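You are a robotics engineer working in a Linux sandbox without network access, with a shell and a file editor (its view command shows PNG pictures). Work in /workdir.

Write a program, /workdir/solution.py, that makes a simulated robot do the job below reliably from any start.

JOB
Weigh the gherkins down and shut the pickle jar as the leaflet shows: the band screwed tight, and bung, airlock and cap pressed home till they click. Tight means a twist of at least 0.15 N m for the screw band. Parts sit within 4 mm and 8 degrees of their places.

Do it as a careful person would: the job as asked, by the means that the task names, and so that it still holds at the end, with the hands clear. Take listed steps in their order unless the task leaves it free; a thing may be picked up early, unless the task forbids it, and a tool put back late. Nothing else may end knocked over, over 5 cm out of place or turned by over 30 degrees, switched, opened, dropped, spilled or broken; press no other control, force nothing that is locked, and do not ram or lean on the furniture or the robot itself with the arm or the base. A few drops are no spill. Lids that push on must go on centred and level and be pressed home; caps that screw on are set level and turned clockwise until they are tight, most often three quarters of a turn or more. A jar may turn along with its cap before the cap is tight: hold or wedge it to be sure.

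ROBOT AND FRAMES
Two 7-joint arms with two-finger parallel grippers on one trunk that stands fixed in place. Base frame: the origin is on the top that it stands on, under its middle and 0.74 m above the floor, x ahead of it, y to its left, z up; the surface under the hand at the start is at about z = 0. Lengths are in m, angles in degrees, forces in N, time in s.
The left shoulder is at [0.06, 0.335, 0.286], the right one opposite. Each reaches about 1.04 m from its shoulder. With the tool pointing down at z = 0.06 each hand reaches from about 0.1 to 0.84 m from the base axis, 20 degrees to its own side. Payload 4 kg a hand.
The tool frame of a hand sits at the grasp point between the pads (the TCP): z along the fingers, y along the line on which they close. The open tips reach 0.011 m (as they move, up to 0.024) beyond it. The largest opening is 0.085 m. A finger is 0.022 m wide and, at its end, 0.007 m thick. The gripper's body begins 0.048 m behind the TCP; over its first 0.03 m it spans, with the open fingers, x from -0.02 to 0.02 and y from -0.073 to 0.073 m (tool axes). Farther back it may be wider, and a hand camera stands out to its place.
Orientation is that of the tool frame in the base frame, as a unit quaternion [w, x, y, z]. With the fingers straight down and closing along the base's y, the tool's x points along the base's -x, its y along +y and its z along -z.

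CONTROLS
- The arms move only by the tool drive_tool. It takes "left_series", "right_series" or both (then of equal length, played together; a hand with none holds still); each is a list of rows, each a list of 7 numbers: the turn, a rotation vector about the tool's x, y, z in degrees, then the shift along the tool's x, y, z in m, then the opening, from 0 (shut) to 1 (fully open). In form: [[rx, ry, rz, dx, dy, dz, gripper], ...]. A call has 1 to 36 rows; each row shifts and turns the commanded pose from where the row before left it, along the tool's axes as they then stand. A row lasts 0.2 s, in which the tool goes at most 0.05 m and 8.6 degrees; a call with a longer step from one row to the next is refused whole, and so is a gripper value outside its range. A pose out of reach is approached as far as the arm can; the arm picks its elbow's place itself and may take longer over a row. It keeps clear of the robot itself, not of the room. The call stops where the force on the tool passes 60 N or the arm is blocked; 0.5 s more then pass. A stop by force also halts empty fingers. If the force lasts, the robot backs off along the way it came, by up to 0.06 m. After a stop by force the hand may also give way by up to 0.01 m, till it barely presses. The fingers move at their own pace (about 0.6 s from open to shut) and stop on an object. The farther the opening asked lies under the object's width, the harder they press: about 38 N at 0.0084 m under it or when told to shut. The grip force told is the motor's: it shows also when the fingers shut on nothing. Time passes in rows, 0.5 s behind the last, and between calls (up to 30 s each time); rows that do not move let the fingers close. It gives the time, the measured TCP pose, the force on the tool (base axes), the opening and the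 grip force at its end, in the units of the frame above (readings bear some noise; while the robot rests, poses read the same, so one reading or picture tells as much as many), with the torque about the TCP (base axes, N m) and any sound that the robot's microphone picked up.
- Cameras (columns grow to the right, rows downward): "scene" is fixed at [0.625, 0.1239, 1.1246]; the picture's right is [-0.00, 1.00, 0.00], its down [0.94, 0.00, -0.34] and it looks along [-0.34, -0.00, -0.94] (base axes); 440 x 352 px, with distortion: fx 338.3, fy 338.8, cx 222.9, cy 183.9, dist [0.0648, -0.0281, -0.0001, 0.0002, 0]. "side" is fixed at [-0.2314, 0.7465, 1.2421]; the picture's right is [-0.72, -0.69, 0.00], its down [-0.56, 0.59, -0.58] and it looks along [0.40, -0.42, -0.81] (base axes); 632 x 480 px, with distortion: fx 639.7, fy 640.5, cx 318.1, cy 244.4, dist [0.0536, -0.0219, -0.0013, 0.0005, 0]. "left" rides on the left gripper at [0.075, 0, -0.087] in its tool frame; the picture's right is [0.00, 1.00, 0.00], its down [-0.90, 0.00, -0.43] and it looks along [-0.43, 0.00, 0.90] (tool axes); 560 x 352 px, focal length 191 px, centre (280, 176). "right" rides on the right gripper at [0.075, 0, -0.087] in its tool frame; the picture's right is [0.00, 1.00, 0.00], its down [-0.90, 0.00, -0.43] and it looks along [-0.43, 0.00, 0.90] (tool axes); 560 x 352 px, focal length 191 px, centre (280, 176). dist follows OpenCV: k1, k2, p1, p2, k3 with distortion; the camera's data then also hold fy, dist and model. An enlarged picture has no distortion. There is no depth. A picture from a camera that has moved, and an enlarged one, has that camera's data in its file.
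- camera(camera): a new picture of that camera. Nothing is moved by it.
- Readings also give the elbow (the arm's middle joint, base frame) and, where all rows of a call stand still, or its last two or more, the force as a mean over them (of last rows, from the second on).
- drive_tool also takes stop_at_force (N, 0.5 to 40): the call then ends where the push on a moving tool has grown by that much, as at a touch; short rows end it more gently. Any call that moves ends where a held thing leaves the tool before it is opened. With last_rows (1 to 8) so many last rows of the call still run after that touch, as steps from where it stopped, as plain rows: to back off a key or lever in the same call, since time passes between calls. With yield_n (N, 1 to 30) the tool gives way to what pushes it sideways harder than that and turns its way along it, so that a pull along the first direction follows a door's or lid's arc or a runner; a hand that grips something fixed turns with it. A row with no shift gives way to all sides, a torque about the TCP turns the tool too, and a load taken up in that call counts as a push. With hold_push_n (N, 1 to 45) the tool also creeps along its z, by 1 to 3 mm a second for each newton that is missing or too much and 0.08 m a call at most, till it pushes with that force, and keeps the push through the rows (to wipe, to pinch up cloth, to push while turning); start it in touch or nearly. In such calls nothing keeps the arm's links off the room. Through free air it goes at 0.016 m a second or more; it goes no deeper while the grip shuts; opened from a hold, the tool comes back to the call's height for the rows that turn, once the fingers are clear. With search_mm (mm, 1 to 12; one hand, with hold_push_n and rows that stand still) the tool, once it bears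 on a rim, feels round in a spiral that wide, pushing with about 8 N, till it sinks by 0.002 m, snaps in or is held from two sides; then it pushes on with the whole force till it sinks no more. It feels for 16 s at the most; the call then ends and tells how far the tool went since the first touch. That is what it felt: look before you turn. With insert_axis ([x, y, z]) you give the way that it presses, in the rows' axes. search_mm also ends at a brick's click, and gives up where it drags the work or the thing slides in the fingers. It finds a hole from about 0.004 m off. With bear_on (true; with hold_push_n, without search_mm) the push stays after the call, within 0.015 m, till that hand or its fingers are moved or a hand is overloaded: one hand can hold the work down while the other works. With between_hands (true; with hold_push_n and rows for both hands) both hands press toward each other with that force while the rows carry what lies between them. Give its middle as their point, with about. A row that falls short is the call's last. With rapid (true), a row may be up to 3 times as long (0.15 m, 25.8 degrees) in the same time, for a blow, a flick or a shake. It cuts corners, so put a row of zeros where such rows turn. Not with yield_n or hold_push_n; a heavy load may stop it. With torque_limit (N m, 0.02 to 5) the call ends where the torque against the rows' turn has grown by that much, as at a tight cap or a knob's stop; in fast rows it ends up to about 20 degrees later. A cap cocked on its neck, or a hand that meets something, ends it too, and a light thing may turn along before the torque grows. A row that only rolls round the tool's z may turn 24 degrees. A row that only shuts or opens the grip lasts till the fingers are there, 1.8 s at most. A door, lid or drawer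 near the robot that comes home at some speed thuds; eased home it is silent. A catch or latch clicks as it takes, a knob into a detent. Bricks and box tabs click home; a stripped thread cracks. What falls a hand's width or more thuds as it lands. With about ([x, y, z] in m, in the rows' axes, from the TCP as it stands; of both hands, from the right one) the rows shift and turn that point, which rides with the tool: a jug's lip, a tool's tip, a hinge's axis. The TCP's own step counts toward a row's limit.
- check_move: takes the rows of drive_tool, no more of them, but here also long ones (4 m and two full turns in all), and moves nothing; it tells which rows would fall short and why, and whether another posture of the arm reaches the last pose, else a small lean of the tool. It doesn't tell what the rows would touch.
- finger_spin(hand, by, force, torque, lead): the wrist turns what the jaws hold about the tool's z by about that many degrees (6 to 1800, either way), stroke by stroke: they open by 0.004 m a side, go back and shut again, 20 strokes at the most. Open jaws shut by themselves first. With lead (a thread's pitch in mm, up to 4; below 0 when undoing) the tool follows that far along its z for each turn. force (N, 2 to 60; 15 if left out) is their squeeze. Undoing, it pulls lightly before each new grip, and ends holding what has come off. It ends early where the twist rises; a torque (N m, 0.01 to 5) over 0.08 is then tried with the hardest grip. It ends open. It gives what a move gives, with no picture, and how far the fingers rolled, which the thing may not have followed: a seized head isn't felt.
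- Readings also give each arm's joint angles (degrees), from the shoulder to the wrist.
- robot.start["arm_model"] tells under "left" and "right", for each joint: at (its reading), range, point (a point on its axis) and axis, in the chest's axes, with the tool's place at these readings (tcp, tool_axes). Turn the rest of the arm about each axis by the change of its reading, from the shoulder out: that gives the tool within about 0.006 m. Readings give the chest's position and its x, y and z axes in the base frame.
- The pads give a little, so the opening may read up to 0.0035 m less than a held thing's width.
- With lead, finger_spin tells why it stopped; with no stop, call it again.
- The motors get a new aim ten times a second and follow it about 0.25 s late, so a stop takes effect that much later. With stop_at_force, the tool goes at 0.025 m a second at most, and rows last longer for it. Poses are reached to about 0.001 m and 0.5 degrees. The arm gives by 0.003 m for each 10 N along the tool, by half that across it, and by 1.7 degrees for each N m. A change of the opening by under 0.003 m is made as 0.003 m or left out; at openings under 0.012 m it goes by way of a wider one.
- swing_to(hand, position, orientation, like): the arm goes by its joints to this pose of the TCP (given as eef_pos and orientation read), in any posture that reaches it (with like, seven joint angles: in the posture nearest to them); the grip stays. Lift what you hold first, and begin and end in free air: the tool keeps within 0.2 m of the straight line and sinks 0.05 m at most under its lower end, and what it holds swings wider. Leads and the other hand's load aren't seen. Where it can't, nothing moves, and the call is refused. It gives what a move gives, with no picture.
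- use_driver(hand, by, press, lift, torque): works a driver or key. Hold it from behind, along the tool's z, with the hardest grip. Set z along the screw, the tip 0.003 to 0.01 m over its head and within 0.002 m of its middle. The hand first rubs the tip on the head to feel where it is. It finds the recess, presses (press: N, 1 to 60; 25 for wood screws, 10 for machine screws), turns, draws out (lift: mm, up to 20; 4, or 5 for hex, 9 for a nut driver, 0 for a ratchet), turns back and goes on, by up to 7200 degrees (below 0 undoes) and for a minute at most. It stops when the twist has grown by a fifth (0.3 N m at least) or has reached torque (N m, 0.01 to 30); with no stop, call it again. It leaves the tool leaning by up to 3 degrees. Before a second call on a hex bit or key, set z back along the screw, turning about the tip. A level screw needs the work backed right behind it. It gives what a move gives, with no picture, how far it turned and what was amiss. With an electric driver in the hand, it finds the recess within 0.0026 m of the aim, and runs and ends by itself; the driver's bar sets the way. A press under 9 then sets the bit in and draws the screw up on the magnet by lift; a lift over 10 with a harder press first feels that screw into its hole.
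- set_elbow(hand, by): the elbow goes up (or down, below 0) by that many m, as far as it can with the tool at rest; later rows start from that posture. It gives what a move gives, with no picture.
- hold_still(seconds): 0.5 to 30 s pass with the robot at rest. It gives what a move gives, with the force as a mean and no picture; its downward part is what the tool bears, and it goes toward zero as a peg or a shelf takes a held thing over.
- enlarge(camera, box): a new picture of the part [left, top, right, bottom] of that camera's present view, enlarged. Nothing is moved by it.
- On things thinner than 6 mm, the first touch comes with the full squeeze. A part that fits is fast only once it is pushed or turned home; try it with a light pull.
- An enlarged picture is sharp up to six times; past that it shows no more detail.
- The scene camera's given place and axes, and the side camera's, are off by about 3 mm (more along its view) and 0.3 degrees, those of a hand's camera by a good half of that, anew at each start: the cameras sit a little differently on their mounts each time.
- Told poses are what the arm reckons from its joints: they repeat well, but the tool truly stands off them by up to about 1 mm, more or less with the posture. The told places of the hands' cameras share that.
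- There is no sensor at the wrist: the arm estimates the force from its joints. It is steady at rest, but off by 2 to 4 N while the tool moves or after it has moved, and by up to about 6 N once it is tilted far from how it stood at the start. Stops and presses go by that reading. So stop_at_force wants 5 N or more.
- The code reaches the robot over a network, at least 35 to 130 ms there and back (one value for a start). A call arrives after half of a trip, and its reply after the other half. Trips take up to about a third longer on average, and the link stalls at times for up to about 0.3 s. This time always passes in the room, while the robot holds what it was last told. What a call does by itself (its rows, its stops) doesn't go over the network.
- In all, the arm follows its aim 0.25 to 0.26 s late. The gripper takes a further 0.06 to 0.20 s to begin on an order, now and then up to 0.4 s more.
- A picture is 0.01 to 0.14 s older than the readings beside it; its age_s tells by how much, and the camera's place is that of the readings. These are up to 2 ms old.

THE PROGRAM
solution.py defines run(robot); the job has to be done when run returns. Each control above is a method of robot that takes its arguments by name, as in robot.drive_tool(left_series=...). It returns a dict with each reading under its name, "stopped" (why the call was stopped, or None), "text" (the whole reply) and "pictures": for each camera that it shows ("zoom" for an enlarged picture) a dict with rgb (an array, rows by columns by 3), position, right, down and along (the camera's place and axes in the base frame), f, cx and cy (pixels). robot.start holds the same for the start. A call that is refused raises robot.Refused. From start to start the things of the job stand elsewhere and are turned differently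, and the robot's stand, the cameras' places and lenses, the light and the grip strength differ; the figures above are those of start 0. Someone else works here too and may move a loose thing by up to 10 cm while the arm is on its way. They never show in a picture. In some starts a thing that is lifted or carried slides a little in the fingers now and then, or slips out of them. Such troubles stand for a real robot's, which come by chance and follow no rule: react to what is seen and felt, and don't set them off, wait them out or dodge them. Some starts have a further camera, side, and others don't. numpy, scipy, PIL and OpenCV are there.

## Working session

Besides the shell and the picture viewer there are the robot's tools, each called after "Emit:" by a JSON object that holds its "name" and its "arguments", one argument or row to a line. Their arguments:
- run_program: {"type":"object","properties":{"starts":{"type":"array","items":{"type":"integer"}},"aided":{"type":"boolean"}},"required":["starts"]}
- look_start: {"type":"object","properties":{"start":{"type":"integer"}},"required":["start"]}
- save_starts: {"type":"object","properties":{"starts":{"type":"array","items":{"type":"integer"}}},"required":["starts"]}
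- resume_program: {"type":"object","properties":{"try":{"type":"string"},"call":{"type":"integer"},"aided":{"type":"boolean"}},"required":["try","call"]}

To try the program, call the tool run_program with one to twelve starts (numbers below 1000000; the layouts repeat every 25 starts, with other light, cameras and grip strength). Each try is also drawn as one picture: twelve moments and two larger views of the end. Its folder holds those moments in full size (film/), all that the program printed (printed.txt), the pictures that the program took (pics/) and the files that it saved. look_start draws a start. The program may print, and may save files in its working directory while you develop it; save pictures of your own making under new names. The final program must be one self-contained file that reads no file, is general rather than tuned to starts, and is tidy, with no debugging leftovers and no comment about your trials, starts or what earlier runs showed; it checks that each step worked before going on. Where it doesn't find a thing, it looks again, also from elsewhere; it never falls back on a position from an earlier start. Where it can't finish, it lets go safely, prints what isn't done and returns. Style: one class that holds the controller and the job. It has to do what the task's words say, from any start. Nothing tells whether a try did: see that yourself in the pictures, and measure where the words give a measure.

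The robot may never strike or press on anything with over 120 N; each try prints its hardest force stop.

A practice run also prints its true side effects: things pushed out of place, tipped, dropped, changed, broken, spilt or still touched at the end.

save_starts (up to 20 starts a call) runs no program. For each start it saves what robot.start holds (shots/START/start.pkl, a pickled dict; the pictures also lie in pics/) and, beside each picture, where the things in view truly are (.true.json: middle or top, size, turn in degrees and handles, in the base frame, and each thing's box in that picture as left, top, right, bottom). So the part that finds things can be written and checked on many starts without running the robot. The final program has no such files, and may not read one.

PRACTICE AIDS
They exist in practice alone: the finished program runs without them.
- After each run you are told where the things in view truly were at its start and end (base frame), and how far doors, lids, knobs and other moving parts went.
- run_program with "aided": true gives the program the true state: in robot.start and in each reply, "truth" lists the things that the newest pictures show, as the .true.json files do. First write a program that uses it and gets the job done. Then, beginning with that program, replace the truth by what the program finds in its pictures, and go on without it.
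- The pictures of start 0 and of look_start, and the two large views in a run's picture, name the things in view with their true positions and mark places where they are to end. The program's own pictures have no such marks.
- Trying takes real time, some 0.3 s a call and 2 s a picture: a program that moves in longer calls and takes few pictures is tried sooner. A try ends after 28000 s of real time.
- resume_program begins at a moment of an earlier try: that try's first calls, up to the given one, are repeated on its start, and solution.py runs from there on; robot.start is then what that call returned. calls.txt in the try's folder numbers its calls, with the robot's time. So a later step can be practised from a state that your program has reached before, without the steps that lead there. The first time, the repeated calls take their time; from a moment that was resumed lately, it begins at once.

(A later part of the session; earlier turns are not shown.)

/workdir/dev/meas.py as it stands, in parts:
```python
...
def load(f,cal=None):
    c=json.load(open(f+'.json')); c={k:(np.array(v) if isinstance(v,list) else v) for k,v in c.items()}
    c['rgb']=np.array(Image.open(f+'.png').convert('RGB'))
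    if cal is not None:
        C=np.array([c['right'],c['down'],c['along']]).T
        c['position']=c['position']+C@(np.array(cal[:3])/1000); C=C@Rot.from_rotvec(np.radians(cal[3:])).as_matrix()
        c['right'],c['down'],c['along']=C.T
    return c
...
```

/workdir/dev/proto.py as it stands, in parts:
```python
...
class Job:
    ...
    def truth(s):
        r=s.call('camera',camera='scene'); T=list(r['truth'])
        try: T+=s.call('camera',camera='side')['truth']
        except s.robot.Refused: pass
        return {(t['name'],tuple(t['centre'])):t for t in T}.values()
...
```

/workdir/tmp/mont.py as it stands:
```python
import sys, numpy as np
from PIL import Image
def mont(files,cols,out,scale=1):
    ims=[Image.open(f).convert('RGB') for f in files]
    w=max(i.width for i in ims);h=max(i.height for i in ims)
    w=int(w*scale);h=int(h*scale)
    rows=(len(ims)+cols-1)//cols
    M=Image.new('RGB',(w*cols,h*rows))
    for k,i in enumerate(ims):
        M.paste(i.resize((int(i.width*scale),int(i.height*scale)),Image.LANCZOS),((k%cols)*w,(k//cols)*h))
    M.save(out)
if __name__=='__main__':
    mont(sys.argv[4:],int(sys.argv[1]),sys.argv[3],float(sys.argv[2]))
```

Emit:
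{"name": "run_program", "arguments": {
  "starts": [1,2,4,5,6,7,8,9],
  "aided": true
}}

```text
start 1: the program ran to its end; ended at 111 s after 52 calls; force stops 0; side effects: none; picture: runs/020_start1/film.png
truly, at the start (base frame, m): pressing grid middle [0.312, 0.506, 0.018], turned -46.0 degrees; marble weight middle [0.524, 0.259, 0.016], turned 73.0 degrees; marble weight middle [0.189, 0.209, 0.016], turned 34.0 degrees; rubber seal middle [0.224, -0.184, 0.009], turned 79.0 degrees; jar lid middle [0.487, -0.096, 0.013], turned -89.0 degrees; airlock float middle [0.457, 0.359, 0.022], turned -6.0 degrees; screw band middle [0.454, -0.404, 0.023], turned -33.0 degrees; rubber bung middle [0.507, 0.099, 0.011], turned 124.0 degrees; airlock cup middle [0.194, 0.069, 0.018], turned 154.0 degrees; airlock cap middle [0.309, 0.267, 0.012], turned -12.0 degrees; pickle jar middle [0.34, 0.0, 0.088], turned -90.0 degrees; airlock holder middle [0.43, 0.17, 0.01], turned -90.0 degrees; seal holder middle [0.27, -0.162, 0.006], turned -69.0 degrees; leaflet middle [0.683, -0.024, 0.133], turned -87.0 degrees
truly, at the end (base frame, m): pressing grid middle [0.312, 0.506, 0.018], turned -46.0 degrees; marble weight middle [0.524, 0.259, 0.016], turned 73.0 degrees; marble weight middle [0.189, 0.209, 0.016], turned 34.0 degrees; rubber seal middle [0.224, -0.184, 0.009], turned 79.0 degrees; jar lid middle [0.487, -0.096, 0.013], turned -89.0 degrees; airlock float middle [0.457, 0.359, 0.022], turned -6.0 degrees; screw band middle [0.454, -0.404, 0.023], turned -33.0 degrees; rubber bung middle [0.507, 0.099, 0.011], turned 124.0 degrees; airlock cup middle [0.194, 0.069, 0.018], turned 154.0 degrees; airlock cap middle [0.309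, 0.267, 0.012], turned -12.0 degrees; airlock holder middle [0.43, 0.17, 0.01], turned -90.0 degrees; pickle jar middle [0.34, 0.0, 0.088], turned -90.0 degrees; seal holder middle [0.27, -0.162, 0.006], turned -69.0 degrees

start 2: the program ran to its end; ended at 108 s after 53 calls; force stops 0; side effects: none; picture: runs/020_start2/film.png
truly, at the start (base frame, m): pressing grid middle [0.227, 0.095, 0.018], turned 90.0 degrees; marble weight middle [0.302, 0.393, 0.016], turned -105.0 degrees; marble weight middle [0.362, 0.254, 0.016], turned 168.0 degrees; rubber seal middle [0.214, -0.279, 0.009], turned 77.0 degrees; jar lid middle [0.455, -0.195, 0.013], turned -90.0 degrees; airlock float middle [0.172, 0.271, 0.022], turned -111.0 degrees; screw band middle [0.582, -0.351, 0.023], turned -170.0 degrees; rubber bung middle [0.235, 0.212, 0.011], turned 69.0 degrees; airlock cup middle [0.475, 0.027, 0.018], turned 50.0 degrees; airlock cap middle [0.355, 0.149, 0.012], turned -34.0 degrees; pickle jar middle [0.34, -0.05, 0.088], turned -90.0 degrees; airlock holder middle [0.43, 0.12, 0.01], turned -90.0 degrees; leaflet middle [0.658, 0.052, 0.133], turned -92.0 degrees; seal holder middle [0.283, -0.237, 0.006], turned -69.0 degrees
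truly, at the end (base frame, m): pressing grid middle [0.227, 0.095, 0.018], turned 90.0 degrees; marble weight middle [0.302, 0.393, 0.016], turned -105.0 degrees; marble weight middle [0.362, 0.254, 0.016], turned 168.0 degrees; rubber seal middle [0.215, -0.285, 0.009], turned 71.0 degrees; jar lid middle [0.455, -0.195, 0.013], turned -90.0 degrees; airlock float middle [0.172, 0.271, 0.022], turned -111.0 degrees; screw band middle [0.582, -0.351, 0.023], turned -170.0 degrees; rubber bung middle [0.235, 0.212, 0.011], turned 69.0 degrees; airlock cup middle [0.475, 0.027, 0.018], turned 50.0 degrees; airlock cap middle [0.355, 0.149, 0.012], turned -34.0 degrees; pickle jar middle [0.254, -0.133, 0.088], turned -149.0 degrees; airlock holder middle [0.43, 0.12, 0.01], turned -90.0 degrees; seal holder middle [0.272, -0.248, 0.006], turned -43.0 degrees; leaflet middle [0.658, 0.052, 0.133], turned -92.0 degrees

start 4: the program ran to its end; ended at 114 s after 51 calls; force stops 0; side effects: none; picture: runs/020_start4/film.png
truly, at the start (base frame, m): pressing grid middle [0.311, -0.166, 0.018], turned -132.0 degrees; marble weight middle [0.175, 0.267, 0.016], turned 136.0 degrees; marble weight middle [0.357, -0.035, 0.016], turned -24.0 degrees; rubber seal middle [0.684, -0.014, 0.014], turned 160.0 degrees; jar lid middle [0.66, 0.162, 0.013], turned 4.0 degrees; airlock float middle [0.281, -0.006, 0.022], turned 168.0 degrees; screw band middle [0.944, 0.049, 0.023], turned -66.0 degrees; rubber bung middle [0.36, 0.313, 0.011], turned 106.0 degrees; airlock cup middle [0.031, 0.109, 0.018], turned -155.0 degrees; airlock cap middle [0.172, 0.079, 0.012], turned 60.0 degrees; pickle jar middle [0.5, 0.04, 0.088], turned 0.0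 degrees; airlock holder middle [0.33, 0.13, 0.01], turned 0.0 degrees; leaflet middle [0.612, 0.389, 0.133], turned 1.0 degrees; seal holder middle [0.67, -0.015, 0.006], turned 45.0 degrees
truly, at the end (base frame, m): pressing grid middle [0.311, -0.166, 0.018], turned -132.0 degrees; marble weight middle [0.175, 0.267, 0.016], turned 136.0 degrees; marble weight middle [0.357, -0.035, 0.016], turned -24.0 degrees; rubber seal middle [0.684, -0.014, 0.014], turned 160.0 degrees; jar lid middle [0.66, 0.162, 0.013], turned 4.0 degrees; airlock float middle [0.281, -0.006, 0.022], turned 168.0 degrees; screw band middle [0.939, -0.004, 0.023], turned -65.0 degrees; rubber bung middle [0.36, 0.313, 0.011], turned 106.0 degrees; airlock cup middle [0.031, 0.109, 0.018], turned -155.0 degrees; airlock cap middle [0.172, 0.079, 0.012], turned 60.0 degrees; pickle jar middle [0.514, 0.032, 0.088], turned -14.0 degrees; seal holder middle [0.67, -0.015, 0.006], turned 45.0 degrees; airlock holder middle [0.33, 0.13, 0.01], turned 0.0 degrees; leaflet middle [0.612, 0.389, 0.133], turned 1.0 degrees

start 5: the program ran to its end; ended at 107 s after 53 calls; force stops 0; side effects: none; picture: runs/020_start5/film.png
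truly, at the start (base frame, m): pressing grid middle [0.223, 0.13, 0.018], turned 48.0 degrees; marble weight middle [0.494, 0.386, 0.016], turned -6.0 degrees; marble weight middle [0.338, 0.403, 0.016], turned -173.0 degrees; rubber seal middle [0.24, -0.406, 0.002], turned -155.0 degrees; jar lid middle [0.405, -0.195, 0.013], turned -90.0 degrees; airlock float middle [0.187, -0.078, 0.022], turned -69.0 degrees; screw band middle [0.443, -0.365, 0.023], turned -95.0 degrees; rubber bung middle [0.144, 0.314, 0.011], turned -76.0 degrees; airlock cup middle [0.496, 0.263, 0.018], turned -53.0 degrees; airlock cap middle [0.301, 0.303, 0.012], turned -51.0 degrees; pickle jar middle [0.29, -0.05, 0.088], turned -90.0 degrees; airlock holder middle [0.38, 0.12, 0.01], turned -90.0 degrees; leaflet middle [0.614, -0.024, 0.133], turned -95.0 degrees; seal holder middle [0.235, -0.22, 0.006], turned -45.0 degrees
truly, at the end (base frame, m): pressing grid middle [0.223, 0.13, 0.018], turned 48.0 degrees; marble weight middle [0.494, 0.386, 0.016], turned -6.0 degrees; marble weight middle [0.338, 0.403, 0.016], turned -173.0 degrees; rubber seal middle [0.24, -0.406, 0.002], turned -155.0 degrees; jar lid middle [0.405, -0.195, 0.013], turned -90.0 degrees; airlock float middle [0.187, -0.078, 0.022], turned -69.0 degrees; screw band middle [0.443, -0.365, 0.023], turned -95.0 degrees; rubber bung middle [0.144, 0.314, 0.011], turned -76.0 degrees; airlock cup middle [0.496, 0.263, 0.018], turned -53.0 degrees; airlock cap middle [0.301, 0.303, 0.012], turned -51.0 degrees; pickle jar middle [0.29, -0.05, 0.088], turned -90.0 degrees; seal holder middle [0.235, -0.22, 0.006], turned -45.0 degrees; airlock holder middle [0.38, 0.12, 0.01], turned -90.0 degrees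; leaflet middle [0.614, -0.024, 0.133], turned -95.0 degrees

start 6: the program ran to its end; ended at 129 s after 55 calls; force stops 0; side effects: none; picture: runs/020_start6/film.png
truly, at the start (base frame, m): pressing grid middle [0.299, -0.199, 0.018], turned -163.0 degrees; marble weight middle [0.167, 0.002, 0.016], turned -100.0 degrees; marble weight middle [0.214, 0.146, 0.016], turned -18.0 degrees; rubber seal middle [0.78, -0.129, 0.002], turned 132.0 degrees; jar lid middle [0.67, 0.19, 0.013], turned 160.0 degrees; airlock float middle [0.198, -0.222, 0.022], turned -32.0 degrees; screw band middle [0.884, 0.219, 0.023], turned -177.0 degrees; rubber bung middle [0.33, 0.237, 0.011], turned 91.0 degrees; airlock cup middle [0.279, -0.018, 0.018], turned 132.0 degrees; airlock cap middle [0.429, -0.145, 0.012], turned -103.0 degrees; leaflet middle [0.444, 0.394, 0.133], turned 1.0 degrees; pickle jar middle [0.5, 0.04, 0.088], turned 0.0 degrees; airlock holder middle [0.33, 0.13, 0.01], turned 0.0 degrees
truly, at the end (base frame, m): pressing grid middle [0.299, -0.199, 0.018], turned -163.0 degrees; marble weight middle [0.167, 0.002, 0.016], turned -100.0 degrees; marble weight middle [0.214, 0.146, 0.016], turned -18.0 degrees; rubber seal middle [0.78, -0.129, 0.002], turned 132.0 degrees; jar lid middle [0.67, 0.19, 0.013], turned 160.0 degrees; airlock float middle [0.198, -0.222, 0.022], turned -32.0 degrees; screw band middle [0.884, 0.219, 0.023], turned -177.0 degrees; rubber bung middle [0.33, 0.237, 0.011], turned 91.0 degrees; airlock cup middle [0.279, -0.018, 0.018], turned 132.0 degrees; airlock cap middle [0.429, -0.145, 0.012], turned -103.0 degrees; pickle jar middle [0.5, 0.04, 0.088], turned 0.0 degrees;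 seal holder middle [0.67, -0.015, 0.006], turned 45.0 degrees; airlock holder middle [0.33, 0.13, 0.01], turned 0.0 degrees

start 7: the program crashed; ended at 36 s after 25 calls; force stops 0; side effects: none; picture: runs/020_start7/film.png
truly, at the start (base frame, m): pressing grid middle [0.151, 0.161, 0.018], turned -142.0 degrees; marble weight middle [0.351, 0.368, 0.016], turned 173.0 degrees; marble weight middle [0.598, 0.342, 0.016], turned 130.0 degrees; rubber seal middle [0.298, -0.217, 0.002], turned 56.0 degrees; jar lid middle [0.495, -0.013, 0.013], turned -96.0 degrees; airlock float middle [0.164, 0.338, 0.022], turned 15.0 degrees; screw band middle [0.503, -0.323, 0.023], turned -78.0 degrees; rubber bung middle [0.461, 0.09, 0.011], turned 73.0 degrees; airlock cup middle [0.493, 0.159, 0.018], turned -72.0 degrees; airlock cap middle [0.436, 0.399, 0.012], turned -45.0 degrees; pickle jar middle [0.34, 0.1, 0.088], turned -90.0 degrees; airlock holder middle [0.43, 0.27, 0.01], turned -90.0 degrees; seal holder middle [0.285, -0.07, 0.006], turned -45.0 degrees
truly, at the end (base frame, m): pressing grid middle [0.151, 0.161, 0.018], turned -142.0 degrees; marble weight middle [0.351, 0.368, 0.016], turned 173.0 degrees; marble weight middle [0.598, 0.342, 0.016], turned 130.0 degrees; rubber seal middle [0.298, -0.217, 0.002], turned 56.0 degrees; jar lid middle [0.495, -0.013, 0.013], turned -96.0 degrees; airlock float middle [0.164, 0.338, 0.022], turned 15.0 degrees; screw band middle [0.503, -0.323, 0.023], turned -78.0 degrees; rubber bung middle [0.461, 0.09, 0.011], turned 73.0 degrees; airlock cup middle [0.493, 0.159, 0.018], turned -72.0 degrees; airlock cap middle [0.436, 0.399, 0.012], turned -45.0 degrees
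Traceback (most recent call last):
  File "solution.py", line 401, in run
    if joint_room(q)>3 and (best is None or cost<best[0]) and j.clearance(h,q,0.085)[0]>0.02: best=(cost,h,G)
                                                              ~~~~~~~~~~~^^^^^^^^^^^
  File "solution.py", line 250, in clearance
    u,v,_=np.moveaxis(apply(np.linalg.inv(s.leaflet),C),-1,0)
                                          ^^^^^^^^^
AttributeError: 'Job' object has no attribute 'leaflet'

start 8: the program ran to its end; ended at 108 s after 52 calls; force stops 0; side effects: none; picture: runs/020_start8/film.png
truly, at the start (base frame, m): pressing grid middle [0.32, 0.167, 0.018], turned 115.0 degrees; marble weight middle [0.4, 0.45, 0.016], turned -8.0 degrees; marble weight middle [0.339, 0.326, 0.016], turned -121.0 degrees; rubber seal middle [0.181, -0.189, 0.009], turned -18.0 degrees; jar lid middle [0.489, -0.088, 0.013], turned -175.0 degrees; airlock float middle [0.156, 0.083, 0.022], turned -39.0 degrees; screw band middle [0.428, -0.397, 0.023], turned 145.0 degrees; rubber bung middle [0.222, -0.02, 0.011], turned 136.0 degrees; airlock cup middle [0.216, 0.059, 0.018], turned 141.0 degrees; airlock cap middle [0.455, 0.297, 0.012], turned -96.0 degrees; airlock holder middle [0.43, 0.17, 0.01], turned -90.0 degrees; pickle jar middle [0.34, 0.0, 0.088], turned -90.0 degrees; leaflet middle [0.674, -0.032, 0.133], turned -88.0 degrees; seal holder middle [0.263, -0.182, 0.006], turned -53.0 degrees
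truly, at the end (base frame, m): pressing grid middle [0.32, 0.167, 0.018], turned 115.0 degrees; marble weight middle [0.4, 0.45, 0.016], turned -8.0 degrees; marble weight middle [0.339, 0.326, 0.016], turned -121.0 degrees; rubber seal middle [0.181, -0.189, 0.009], turned -18.0 degrees; jar lid middle [0.489, -0.088, 0.013], turned -175.0 degrees; airlock float middle [0.156, 0.083, 0.022], turned -39.0 degrees; screw band middle [0.375, -0.324, 0.023], turned 146.0 degrees; rubber bung middle [0.222, -0.02, 0.011], turned 136.0 degrees; airlock cup middle [0.216, 0.059, 0.018], turned 141.0 degrees; airlock cap middle [0.455, 0.297, 0.012], turned -96.0 degrees; pickle jar middle [0.34, 0.0, 0.088], turned -90.0 degrees; airlock holder middle [0.43, 0.17, 0.01], turned -90.0 degrees; seal holder middle [0.263, -0.182, 0.006], turned -53.0 degrees; leaflet middle [0.674, -0.032, 0.133], turned -88.0 degrees

start 9: the program ran to its end; ended at 95 s after 50 calls; force stops 0; side effects: none; picture: runs/020_start9/film.png
truly, at the start (base frame, m): pressing grid middle [0.296, -0.185, 0.018], turned -120.0 degrees; marble weight middle [0.144, 0.087, 0.016], turned -8.0 degrees; marble weight middle [0.289, 0.206, 0.016], turned 110.0 degrees; rubber seal middle [0.729, -0.158, 0.002], turned 126.0 degrees; jar lid middle [0.661, 0.166, 0.013], turned 2.0 degrees; airlock float middle [0.063, 0.107, 0.022], turned 85.0 degrees; screw band middle [0.841, 0.243, 0.023], turned -72.0 degrees; rubber bung middle [0.426, 0.195, 0.011], turned -65.0 degrees; airlock cup middle [0.16, 0.309, 0.018], turned -93.0 degrees; airlock cap middle [0.081, -0.08, 0.012], turned -116.0 degrees; pickle jar middle [0.5, 0.04, 0.088], turned 0.0 degrees;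 airlock holder middle [0.33, 0.13, 0.01], turned 0.0 degrees; leaflet middle [0.494, 0.381, 0.133], turned 2.0 degrees
truly, at the end (base frame, m): pressing grid middle [0.296, -0.185, 0.018], turned -120.0 degrees; marble weight middle [0.144, 0.087, 0.016], turned -8.0 degrees; marble weight middle [0.289, 0.206, 0.016], turned 110.0 degrees; rubber seal middle [0.729, -0.158, 0.002], turned 126.0 degrees; jar lid middle [0.661, 0.166, 0.013], turned 2.0 degrees; airlock float middle [0.063, 0.107, 0.022], turned 85.0 degrees; screw band middle [0.841, 0.243, 0.023], turned -72.0 degrees; rubber bung middle [0.426, 0.195, 0.011], turned -65.0 degrees; airlock cup middle [0.16, 0.309, 0.018], turned -93.0 degrees; airlock cap middle [0.081, -0.08, 0.012], turned -116.0 degrees; airlock holder middle [0.33, 0.13, 0.01], turned 0.0 degrees; pickle jar middle [0.5, 0.04, 0.088], turned 0.0 degrees
```

```bash
cd /workdir; for s in 2 4; do echo start $s; grep -v "swing\|err \[0" runs/020_start$s/log.txt | cut -c1-200 | sed 's/np.float64//' | awk '{print substr($0,1,175)}' | tail -28; done
```

```text
start 2
  17s right at [ 0.2279 -0.3351  0.5168] err [ 0.1  0.  -0.2] 0.2 F [-0.6, 0.3, 0.6] M [0.14, 0.07, 0.05] w 0.0853 0.0 [  0. -30.  -1.  90.  -0. 100.  -1.] 
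  route left ((-0.024167598082072386), 0)
  42s left at [0.2288 0.0943 0.0941] err [ 2.1 -1.  -0.2] 0.5 F [-0.6, 0.4, -1.2] M [0.14, -0.05, -0.09] w 0.0853 0.2 [-39.  21. -19. 132.  15.  29.  42.] 
  route left ((-0.0027264468841549823), 0)
  53s left at [0.3045 0.3938 0.0994] err [ 0.3 -0.4 -0.3] 0.4 F [0.3, -1.0, -0.7] M [0.29, 0.03, 0.1] w 0.0853 0.1 [-29.  22.  55. 138. -32.  34. -89.] 
  route left ((0.04348137636859514), 0.15)
  64s left at [ 0.2103 -0.2775  0.0904] err [-3.4  1.1 -1.8] 0.4 F [-1.8, -0.9, -1.6] M [0.21, -0.26, 0.11] w 0.0853 0.1 [-62.  59. -34.  60.  31.  70. 137.] 
  route left ((-0.001999999999999967), 0)
  75s left at [ 0.4554 -0.1952  0.0996] err [ 0.2 -0.4 -0.3] 0.3 F [-1.3, -0.6, -0.8] M [0.02, -0.15, -0.19] w 0.0853 0.1 [ -63.   59.   27.   51.  -24.   74. -104.] 
  route left ((-0.0061789899141962736), 0.15)
  78s left at [0.469  0.029  0.1077] err [-0.6  0.1 -1.2] 0.6 F [-0.2, -0.8, -1.3] M [0.23, -0.04, 0.08] w 0.0853 0.1 [-43.  39.  11.  90.  -9.  52. -19.] 
  route left ((-0.0044639461982359414), 0.15)
  81s left at [0.359  0.1471 0.1006] err [-0.5  0.  -0.8] 0.3 F [-0.1, -0.7, -0.6] M [0.13, 0.02, -0.03] w 0.0853 0.0 [-36.  26.   7. 118.  -4.  39.  -1.] 
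  route left ((-0.03292953022272016), 0)
  85s left at [0.2264 0.3364 0.5161] err [-1.2  1.4 -0.6] 0.5 F [0.2, 0.7, -1.1] M [-0.01, -0.02, -0.18] w 0.0853 0.0 [-23. -31.   6.  90.   9. 101. -14.] 
  route right ((-0.04199556875812055), 0)
  90s right at [0.362  0.2553 0.1006] err [-2.4  1.3  0.9] 0.3 F [0.4, 0.0, 2.6] M [-0.13, -0.06, -0.02] w 0.0853 0.0 [ 58.  59.  14.  49. -13.  73. 114.] 
  route right ((-0.013880181586386629), 0)
  92s right at [0.1809 0.264  0.109 ] err [-0.4 -0.5  0.6] 0.4 F [1.1, -0.7, 0.6] M [-0.02, -0.1, -0.13] w 0.0853 0.0 [ 66.  51.  20.  69. -11.  60. 117.] 
  route right ((0.02302324678071754), 0.15)
  98s right at [ 0.5823 -0.35    0.1059] err [-0.8 -0.6 -2.3] 0.6 F [0.5, 0.5, 2.3] M [0.06, 0.15, 0.04] w 0.0853 0.0 [-25.  49.  43.  84. -36.  62. -31.] 
  route right ((0.01402384259374707), 0.2)
  104s right at [0.2367 0.2103 0.0968] err [-2.3 -1.8 -3.9] 0.4 F [-0.2, 1.8, 3.2] M [-0.31, -0.13, 0.0] w 0.0853 0.1 [ 56.  50.  27.  74. -21.  61.  90.] 
  route right ((-0.0053884429413905595), 0.15)
  107s right at [ 0.338  -0.05    0.2414] err [-0.6  0.2  1.4] 0.3 F [2.1, 1.3, -0.9] M [-0.05, 0.34, -0.19] w 0.0853 0.0 [ 18.  19.  37. 101. -14.  64.  52.] 
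start 4
  route left ((-0.016510695184525363), 0.15)
  44s left at [ 0.3585 -0.0342  0.0993] err [-0.9 -1.2 -0.3] 0.3 F [0.6, 1.7, 0.1] M [-0.25, 0.08, 0.17] w 0.0852 0.1 [-38.  38. -17.  96.  10.  49. 110.] 
  route left ((-0.017448595686936953), 0.25)
  51s left at [0.6619 0.1628 0.1011] err [-0.4  1.5  1.3] 0.2 F [1.1, 0.4, -0.4] M [-0.18, 0.1, 0.09] w 0.0852 0.1 [-22.  55.  16.  58. -14.  70.  12.] 
  route left ((-0.0008079595926545648), 0.2)
  56s left at [ 0.2817 -0.0089  0.1078] err [ 0.2 -2.2 -1.2] 0.4 F [-0.8, 0.6, -1.2] M [-0.18, -0.12, 0.07] w 0.0852 0.1 [-41.  31. -22. 110.  16.  42. 106.] 
  route left ((-0.0028522726447550266), 0.2)
  63s left at [0.8966 0.0554 0.0927] err [ 1.2 -1.9 -0.8] 0.2 F [-0.4, 2.5, 0.6] M [-0.61, 0.01, -0.33] w 0.0852 0.0 [-23.  74.  17.  26. -12.  48.  -8.] 
  route left ((-0.01344410847939798), 0.15)
  70s left at [0.168  0.0782 0.0997] err [-1.2  1.5 -1.7] 0.2 F [0.0, 0.5, -0.4] M [-0.2, 0.0, 0.09] w 0.0852 0.2 [-59.  19. -12. 134.  12.  30.  55.] 
  route left ((-0.04818546249612539), 0)
  74s left at [0.229  0.3364 0.5165] err [ 1.4  1.4 -0.2] 0.2 F [-0.3, 0.4, 1.3] M [-0.19, 0.04, -0.05] w 0.0852 0.0 [-16. -30.   5.  90.   6. 100.  -9.] 
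  route right ((-0.0392943320088843), 0)
  80s right at [ 0.3091 -0.1641  0.0942] err [-1.5  2.2 -0.1] 0.5 F [0.0, -0.5, 0.3] M [0.14, -0.05, -0.04] w 0.0852 0.0 [  29.   21.    6.  131.   -4.   28. -138.] 
  route right ((-0.007302193173618878), 0)
  87s right at [0.1812 0.2599 0.0979] err [ 0.4 -0.8 -1.6] 0.3 F [0.3, -0.7, -1.0] M [0.21, 0.11, 0.15] w 0.0852 0.0 [100.  56. -51.  72.  47.  70. 100.] 
  route right ((0.03262954842013114), 0.15)
  92s right at [ 0.6839 -0.0138  0.1042] err [ 0.4  0.6 -0. ] 0.2 F [-0.2, -0.7, 1.5] M [0.0, -0.11, 0.13] w 0.0852 0.0 [ 34.  68. -34.  32.  32.  85. -20.] 
  route right ((0.004197970058265579), 0.4)
  102s right at [0.3557 0.3101 0.1006] err [-0.8 -0.7 -0.1] 0.1 F [-0.2, -1.1, 0.4] M [0.19, -0.12, -0.01] w 0.0852 0.1 [  68.   65.   -8.   34.    6.   79. -157.] 
  route right ((0.028026810986654518), 0.4)
  108s right at [0.024  0.1171 0.1065] err [ 0.2 -0.4 -2.2] 0.2 F [0.6, -0.8, 1.5] M [0.3, 0.01, 0.05] w 0.0852 0.1 [112.  37. -26.  98.  17.  53. -31.] 
  route right ((-0.003418508353671041), 0.3)
  114s right at [0.4988 0.0362 0.2411] err [-1.3 -1.   1.1] 0.3 F [-0.1, -0.7, 1.1] M [0.28, -0.15, 0.08] w 0.0852 0.0 [ 56.  40. -35.  66.  24.  80. -68.] 
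```

```bash
cd /workdir; python tmp/mont.py 4 0.62 tmp/m.png runs/020_start{1,2,4,5,6,8,9}/near_cup.png runs/020_start{4,8}/near_band.png runs/020_start{1,4}/near_seal.png runs/020_start{1,5}/near_jar.png runs/020_start{1,6,9}/near_weight1.png
```

```text
(no output)
```

View /workdir/tmp/m.png

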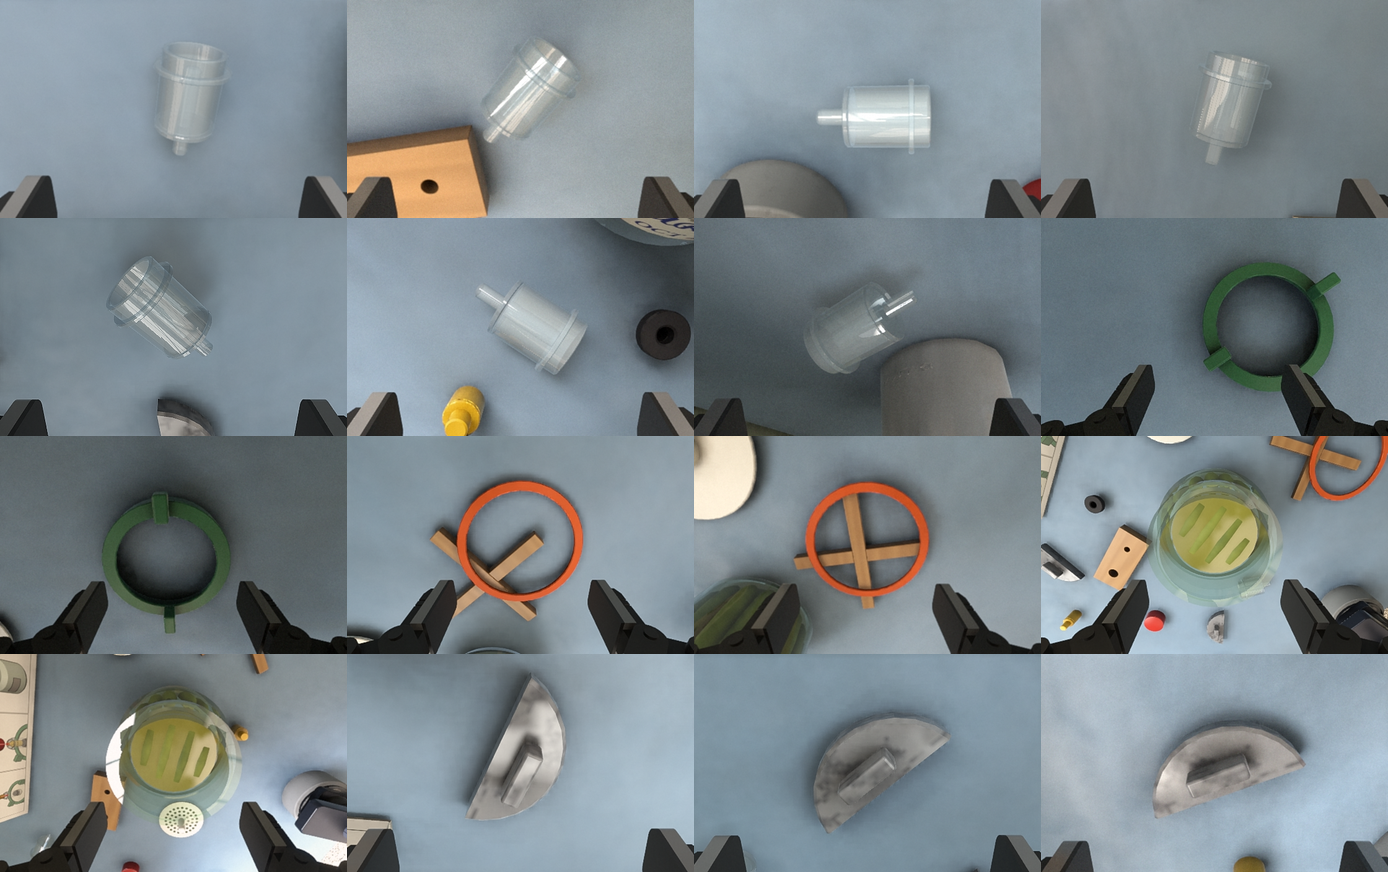

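```bash
cd /workdir; grep route runs/020_start8/log.txt | tr -d '\n' | sed 's/np.float64//g; s/\([0-9]\.[0-9][0-9][0-9]\)[0-9]*/\1/g'; echo; cat > tmp/col.py <<'E'
exec(open('/workdir/src/a_geom.py').read())
import json,glob
from PIL import Image
np.set_printoptions(precision=2,suppress=True,linewidth=170)
S={'pressing grid':(.042,.004),'marble weight':(.01,.02),'rubber seal':(.057,.004),'jar lid':(.04,.013),'screw band':(.059,.026),'rubber bung':(.01,.022),'airlock cup':(.01,.018),'airlock float':(.005,.03),'airlock cap':(.012,.023),'pickle jar':(.03,.126),'airlock holder':(.018,.02),'seal holder':(.005,.012),'table':(0.04,0),'leaflet':(.04,.14)}
D={k:[] for k in S}
for d in glob.glob('runs/020_start*'):
    T=json.load(open(d+'/truth.json'))
    T.append(dict([t for t in T if t['name']=='airlock cup'][0],name='table'))
    for f in glob.glob(d+'/sv_*.json')+glob.glob(d+'/near_*.json'):
        c=json.load(open(f)); im=np.array(Image.open(f[:-4]+'png')).astype(float)
        R=np.array([c['right'],c['down'],c['along']])
        for t in T:
            if 'near' in f and f.split('near_')[1][:3] not in t['name'] and not(t['name']=='table' and 'cup' in f): continue
            r,z=S[t['name']]; a=np.arange(24)*np.pi/12
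            P=np.c_[t['centre'][0]+r*np.cos(a),t['centre'][1]+r*np.sin(a),0*a+z+(max(0,t['centre'][2]-.002) if t['name']=='rubber seal' else 0)]
            p=(P-c['position'])@R.T; uv=p[:,:2]/p[:,2:]*c['f']+[c['cx'],c['cy']]
            if (p[:,2]<0).any() or uv.min()<0 or (uv>[559,351]).any(): continue
            v=np.median(im[uv[:,1].astype(int),uv[:,0].astype(int)],0)+8
            D[t['name']].append([np.log(v[0]/v[1]),np.log(v[2]/v[1]),np.log(v.max()/np.median(im.max(2)+8))])
for k,v in D.items():
    v=np.array(v); print(k.ljust(15),len(v),*[np.percentile(v[:,i],[8,25,50,75,92]) for i in range(3)])
E
python tmp/col.py
```

```text
  route left ((-0.010), 0)  route left ((-0.011), 0)  route left ((-0.037), 0)  route left ((0.006), 0.2)  route left ((-0.001), 0.15)  route left ((-0.009), 0.2)  route left ((-0.001), 0.2)  route left ((-0.048), 0)  route right ((-0.051), 0)  route right ((-0.002), 0.25)  route right ((-0.002), 0.2)  route right ((-0.011), 0.2)
pressing grid   22 [-0.02 -0.    0.    0.02  0.04] [-0.1  -0.07 -0.03 -0.    0.  ] [0.21 0.28 0.36 0.46 0.51]
marble weight   45 [0.   0.02 0.03 0.04 0.06] [-0.05 -0.04 -0.03 -0.02 -0.01] [-0.71 -0.4  -0.33 -0.21  0.02]
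rubber seal     25 [0.59 0.75 0.78 0.82 0.83] [-0.69 -0.65 -0.61 -0.53 -0.27] [0.13 0.24 0.3  0.35 0.43]
jar lid         26 [0.02 0.04 0.06 0.07 0.08] [-0.15 -0.14 -0.12 -0.1  -0.08] [0.24 0.33 0.36 0.5  0.55]
screw band      15 [-0.56 -0.53 -0.49 -0.42 -0.16] [-0.5  -0.49 -0.48 -0.46 -0.08] [-0.54 -0.4  -0.23 -0.19 -0.07]
rubber bung     24 [-0.    0.03  0.05  0.06  0.07] [-0.05 -0.03 -0.02 -0.    0.03] [-1.16 -0.99 -0.9  -0.83 -0.65]
airlock cup     22 [-0.08 -0.06 -0.05 -0.04 -0.02] [-0.02 -0.01  0.    0.01  0.02] [-0.19 -0.    0.09  0.14  0.27]
airlock float   23 [0.2  0.22 0.23 0.25 0.27] [-1.29 -1.16 -1.02 -0.86 -0.76] [-0.11  0.02  0.11  0.21  0.36]
airlock cap     25 [0.78 0.86 0.98 1.1  1.16] [-0.19 -0.18 -0.15 -0.11 -0.07] [0.09 0.16 0.26 0.31 0.35]
pickle jar      23 [-0.06 -0.02  0.    0.01  0.05] [-0.7  -0.68 -0.61 -0.55 -0.48] [-0.09 -0.07 -0.05  0.01  0.08]
airlock holder  15 [0.2  0.22 0.28 0.3  0.32] [-0.46 -0.45 -0.42 -0.33 -0.26] [-0.02  0.01  0.12  0.15  0.22]
seal holder     19 [0.21 0.27 0.31 0.33 0.44] [-0.5  -0.47 -0.42 -0.39 -0.37] [-0.09 -0.02  0.08  0.18  0.27]
table           21 [-0.12 -0.12 -0.1  -0.08 -0.07] [0.02 0.04 0.06 0.07 0.08] [-0.21 -0.02  0.    0.08  0.15]
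leaflet         13 [0.05 0.05 0.07 0.08 0.09] [-0.15 -0.15 -0.12 -0.12 -0.11] [0.16 0.18 0.25 0.38 0.42]
```

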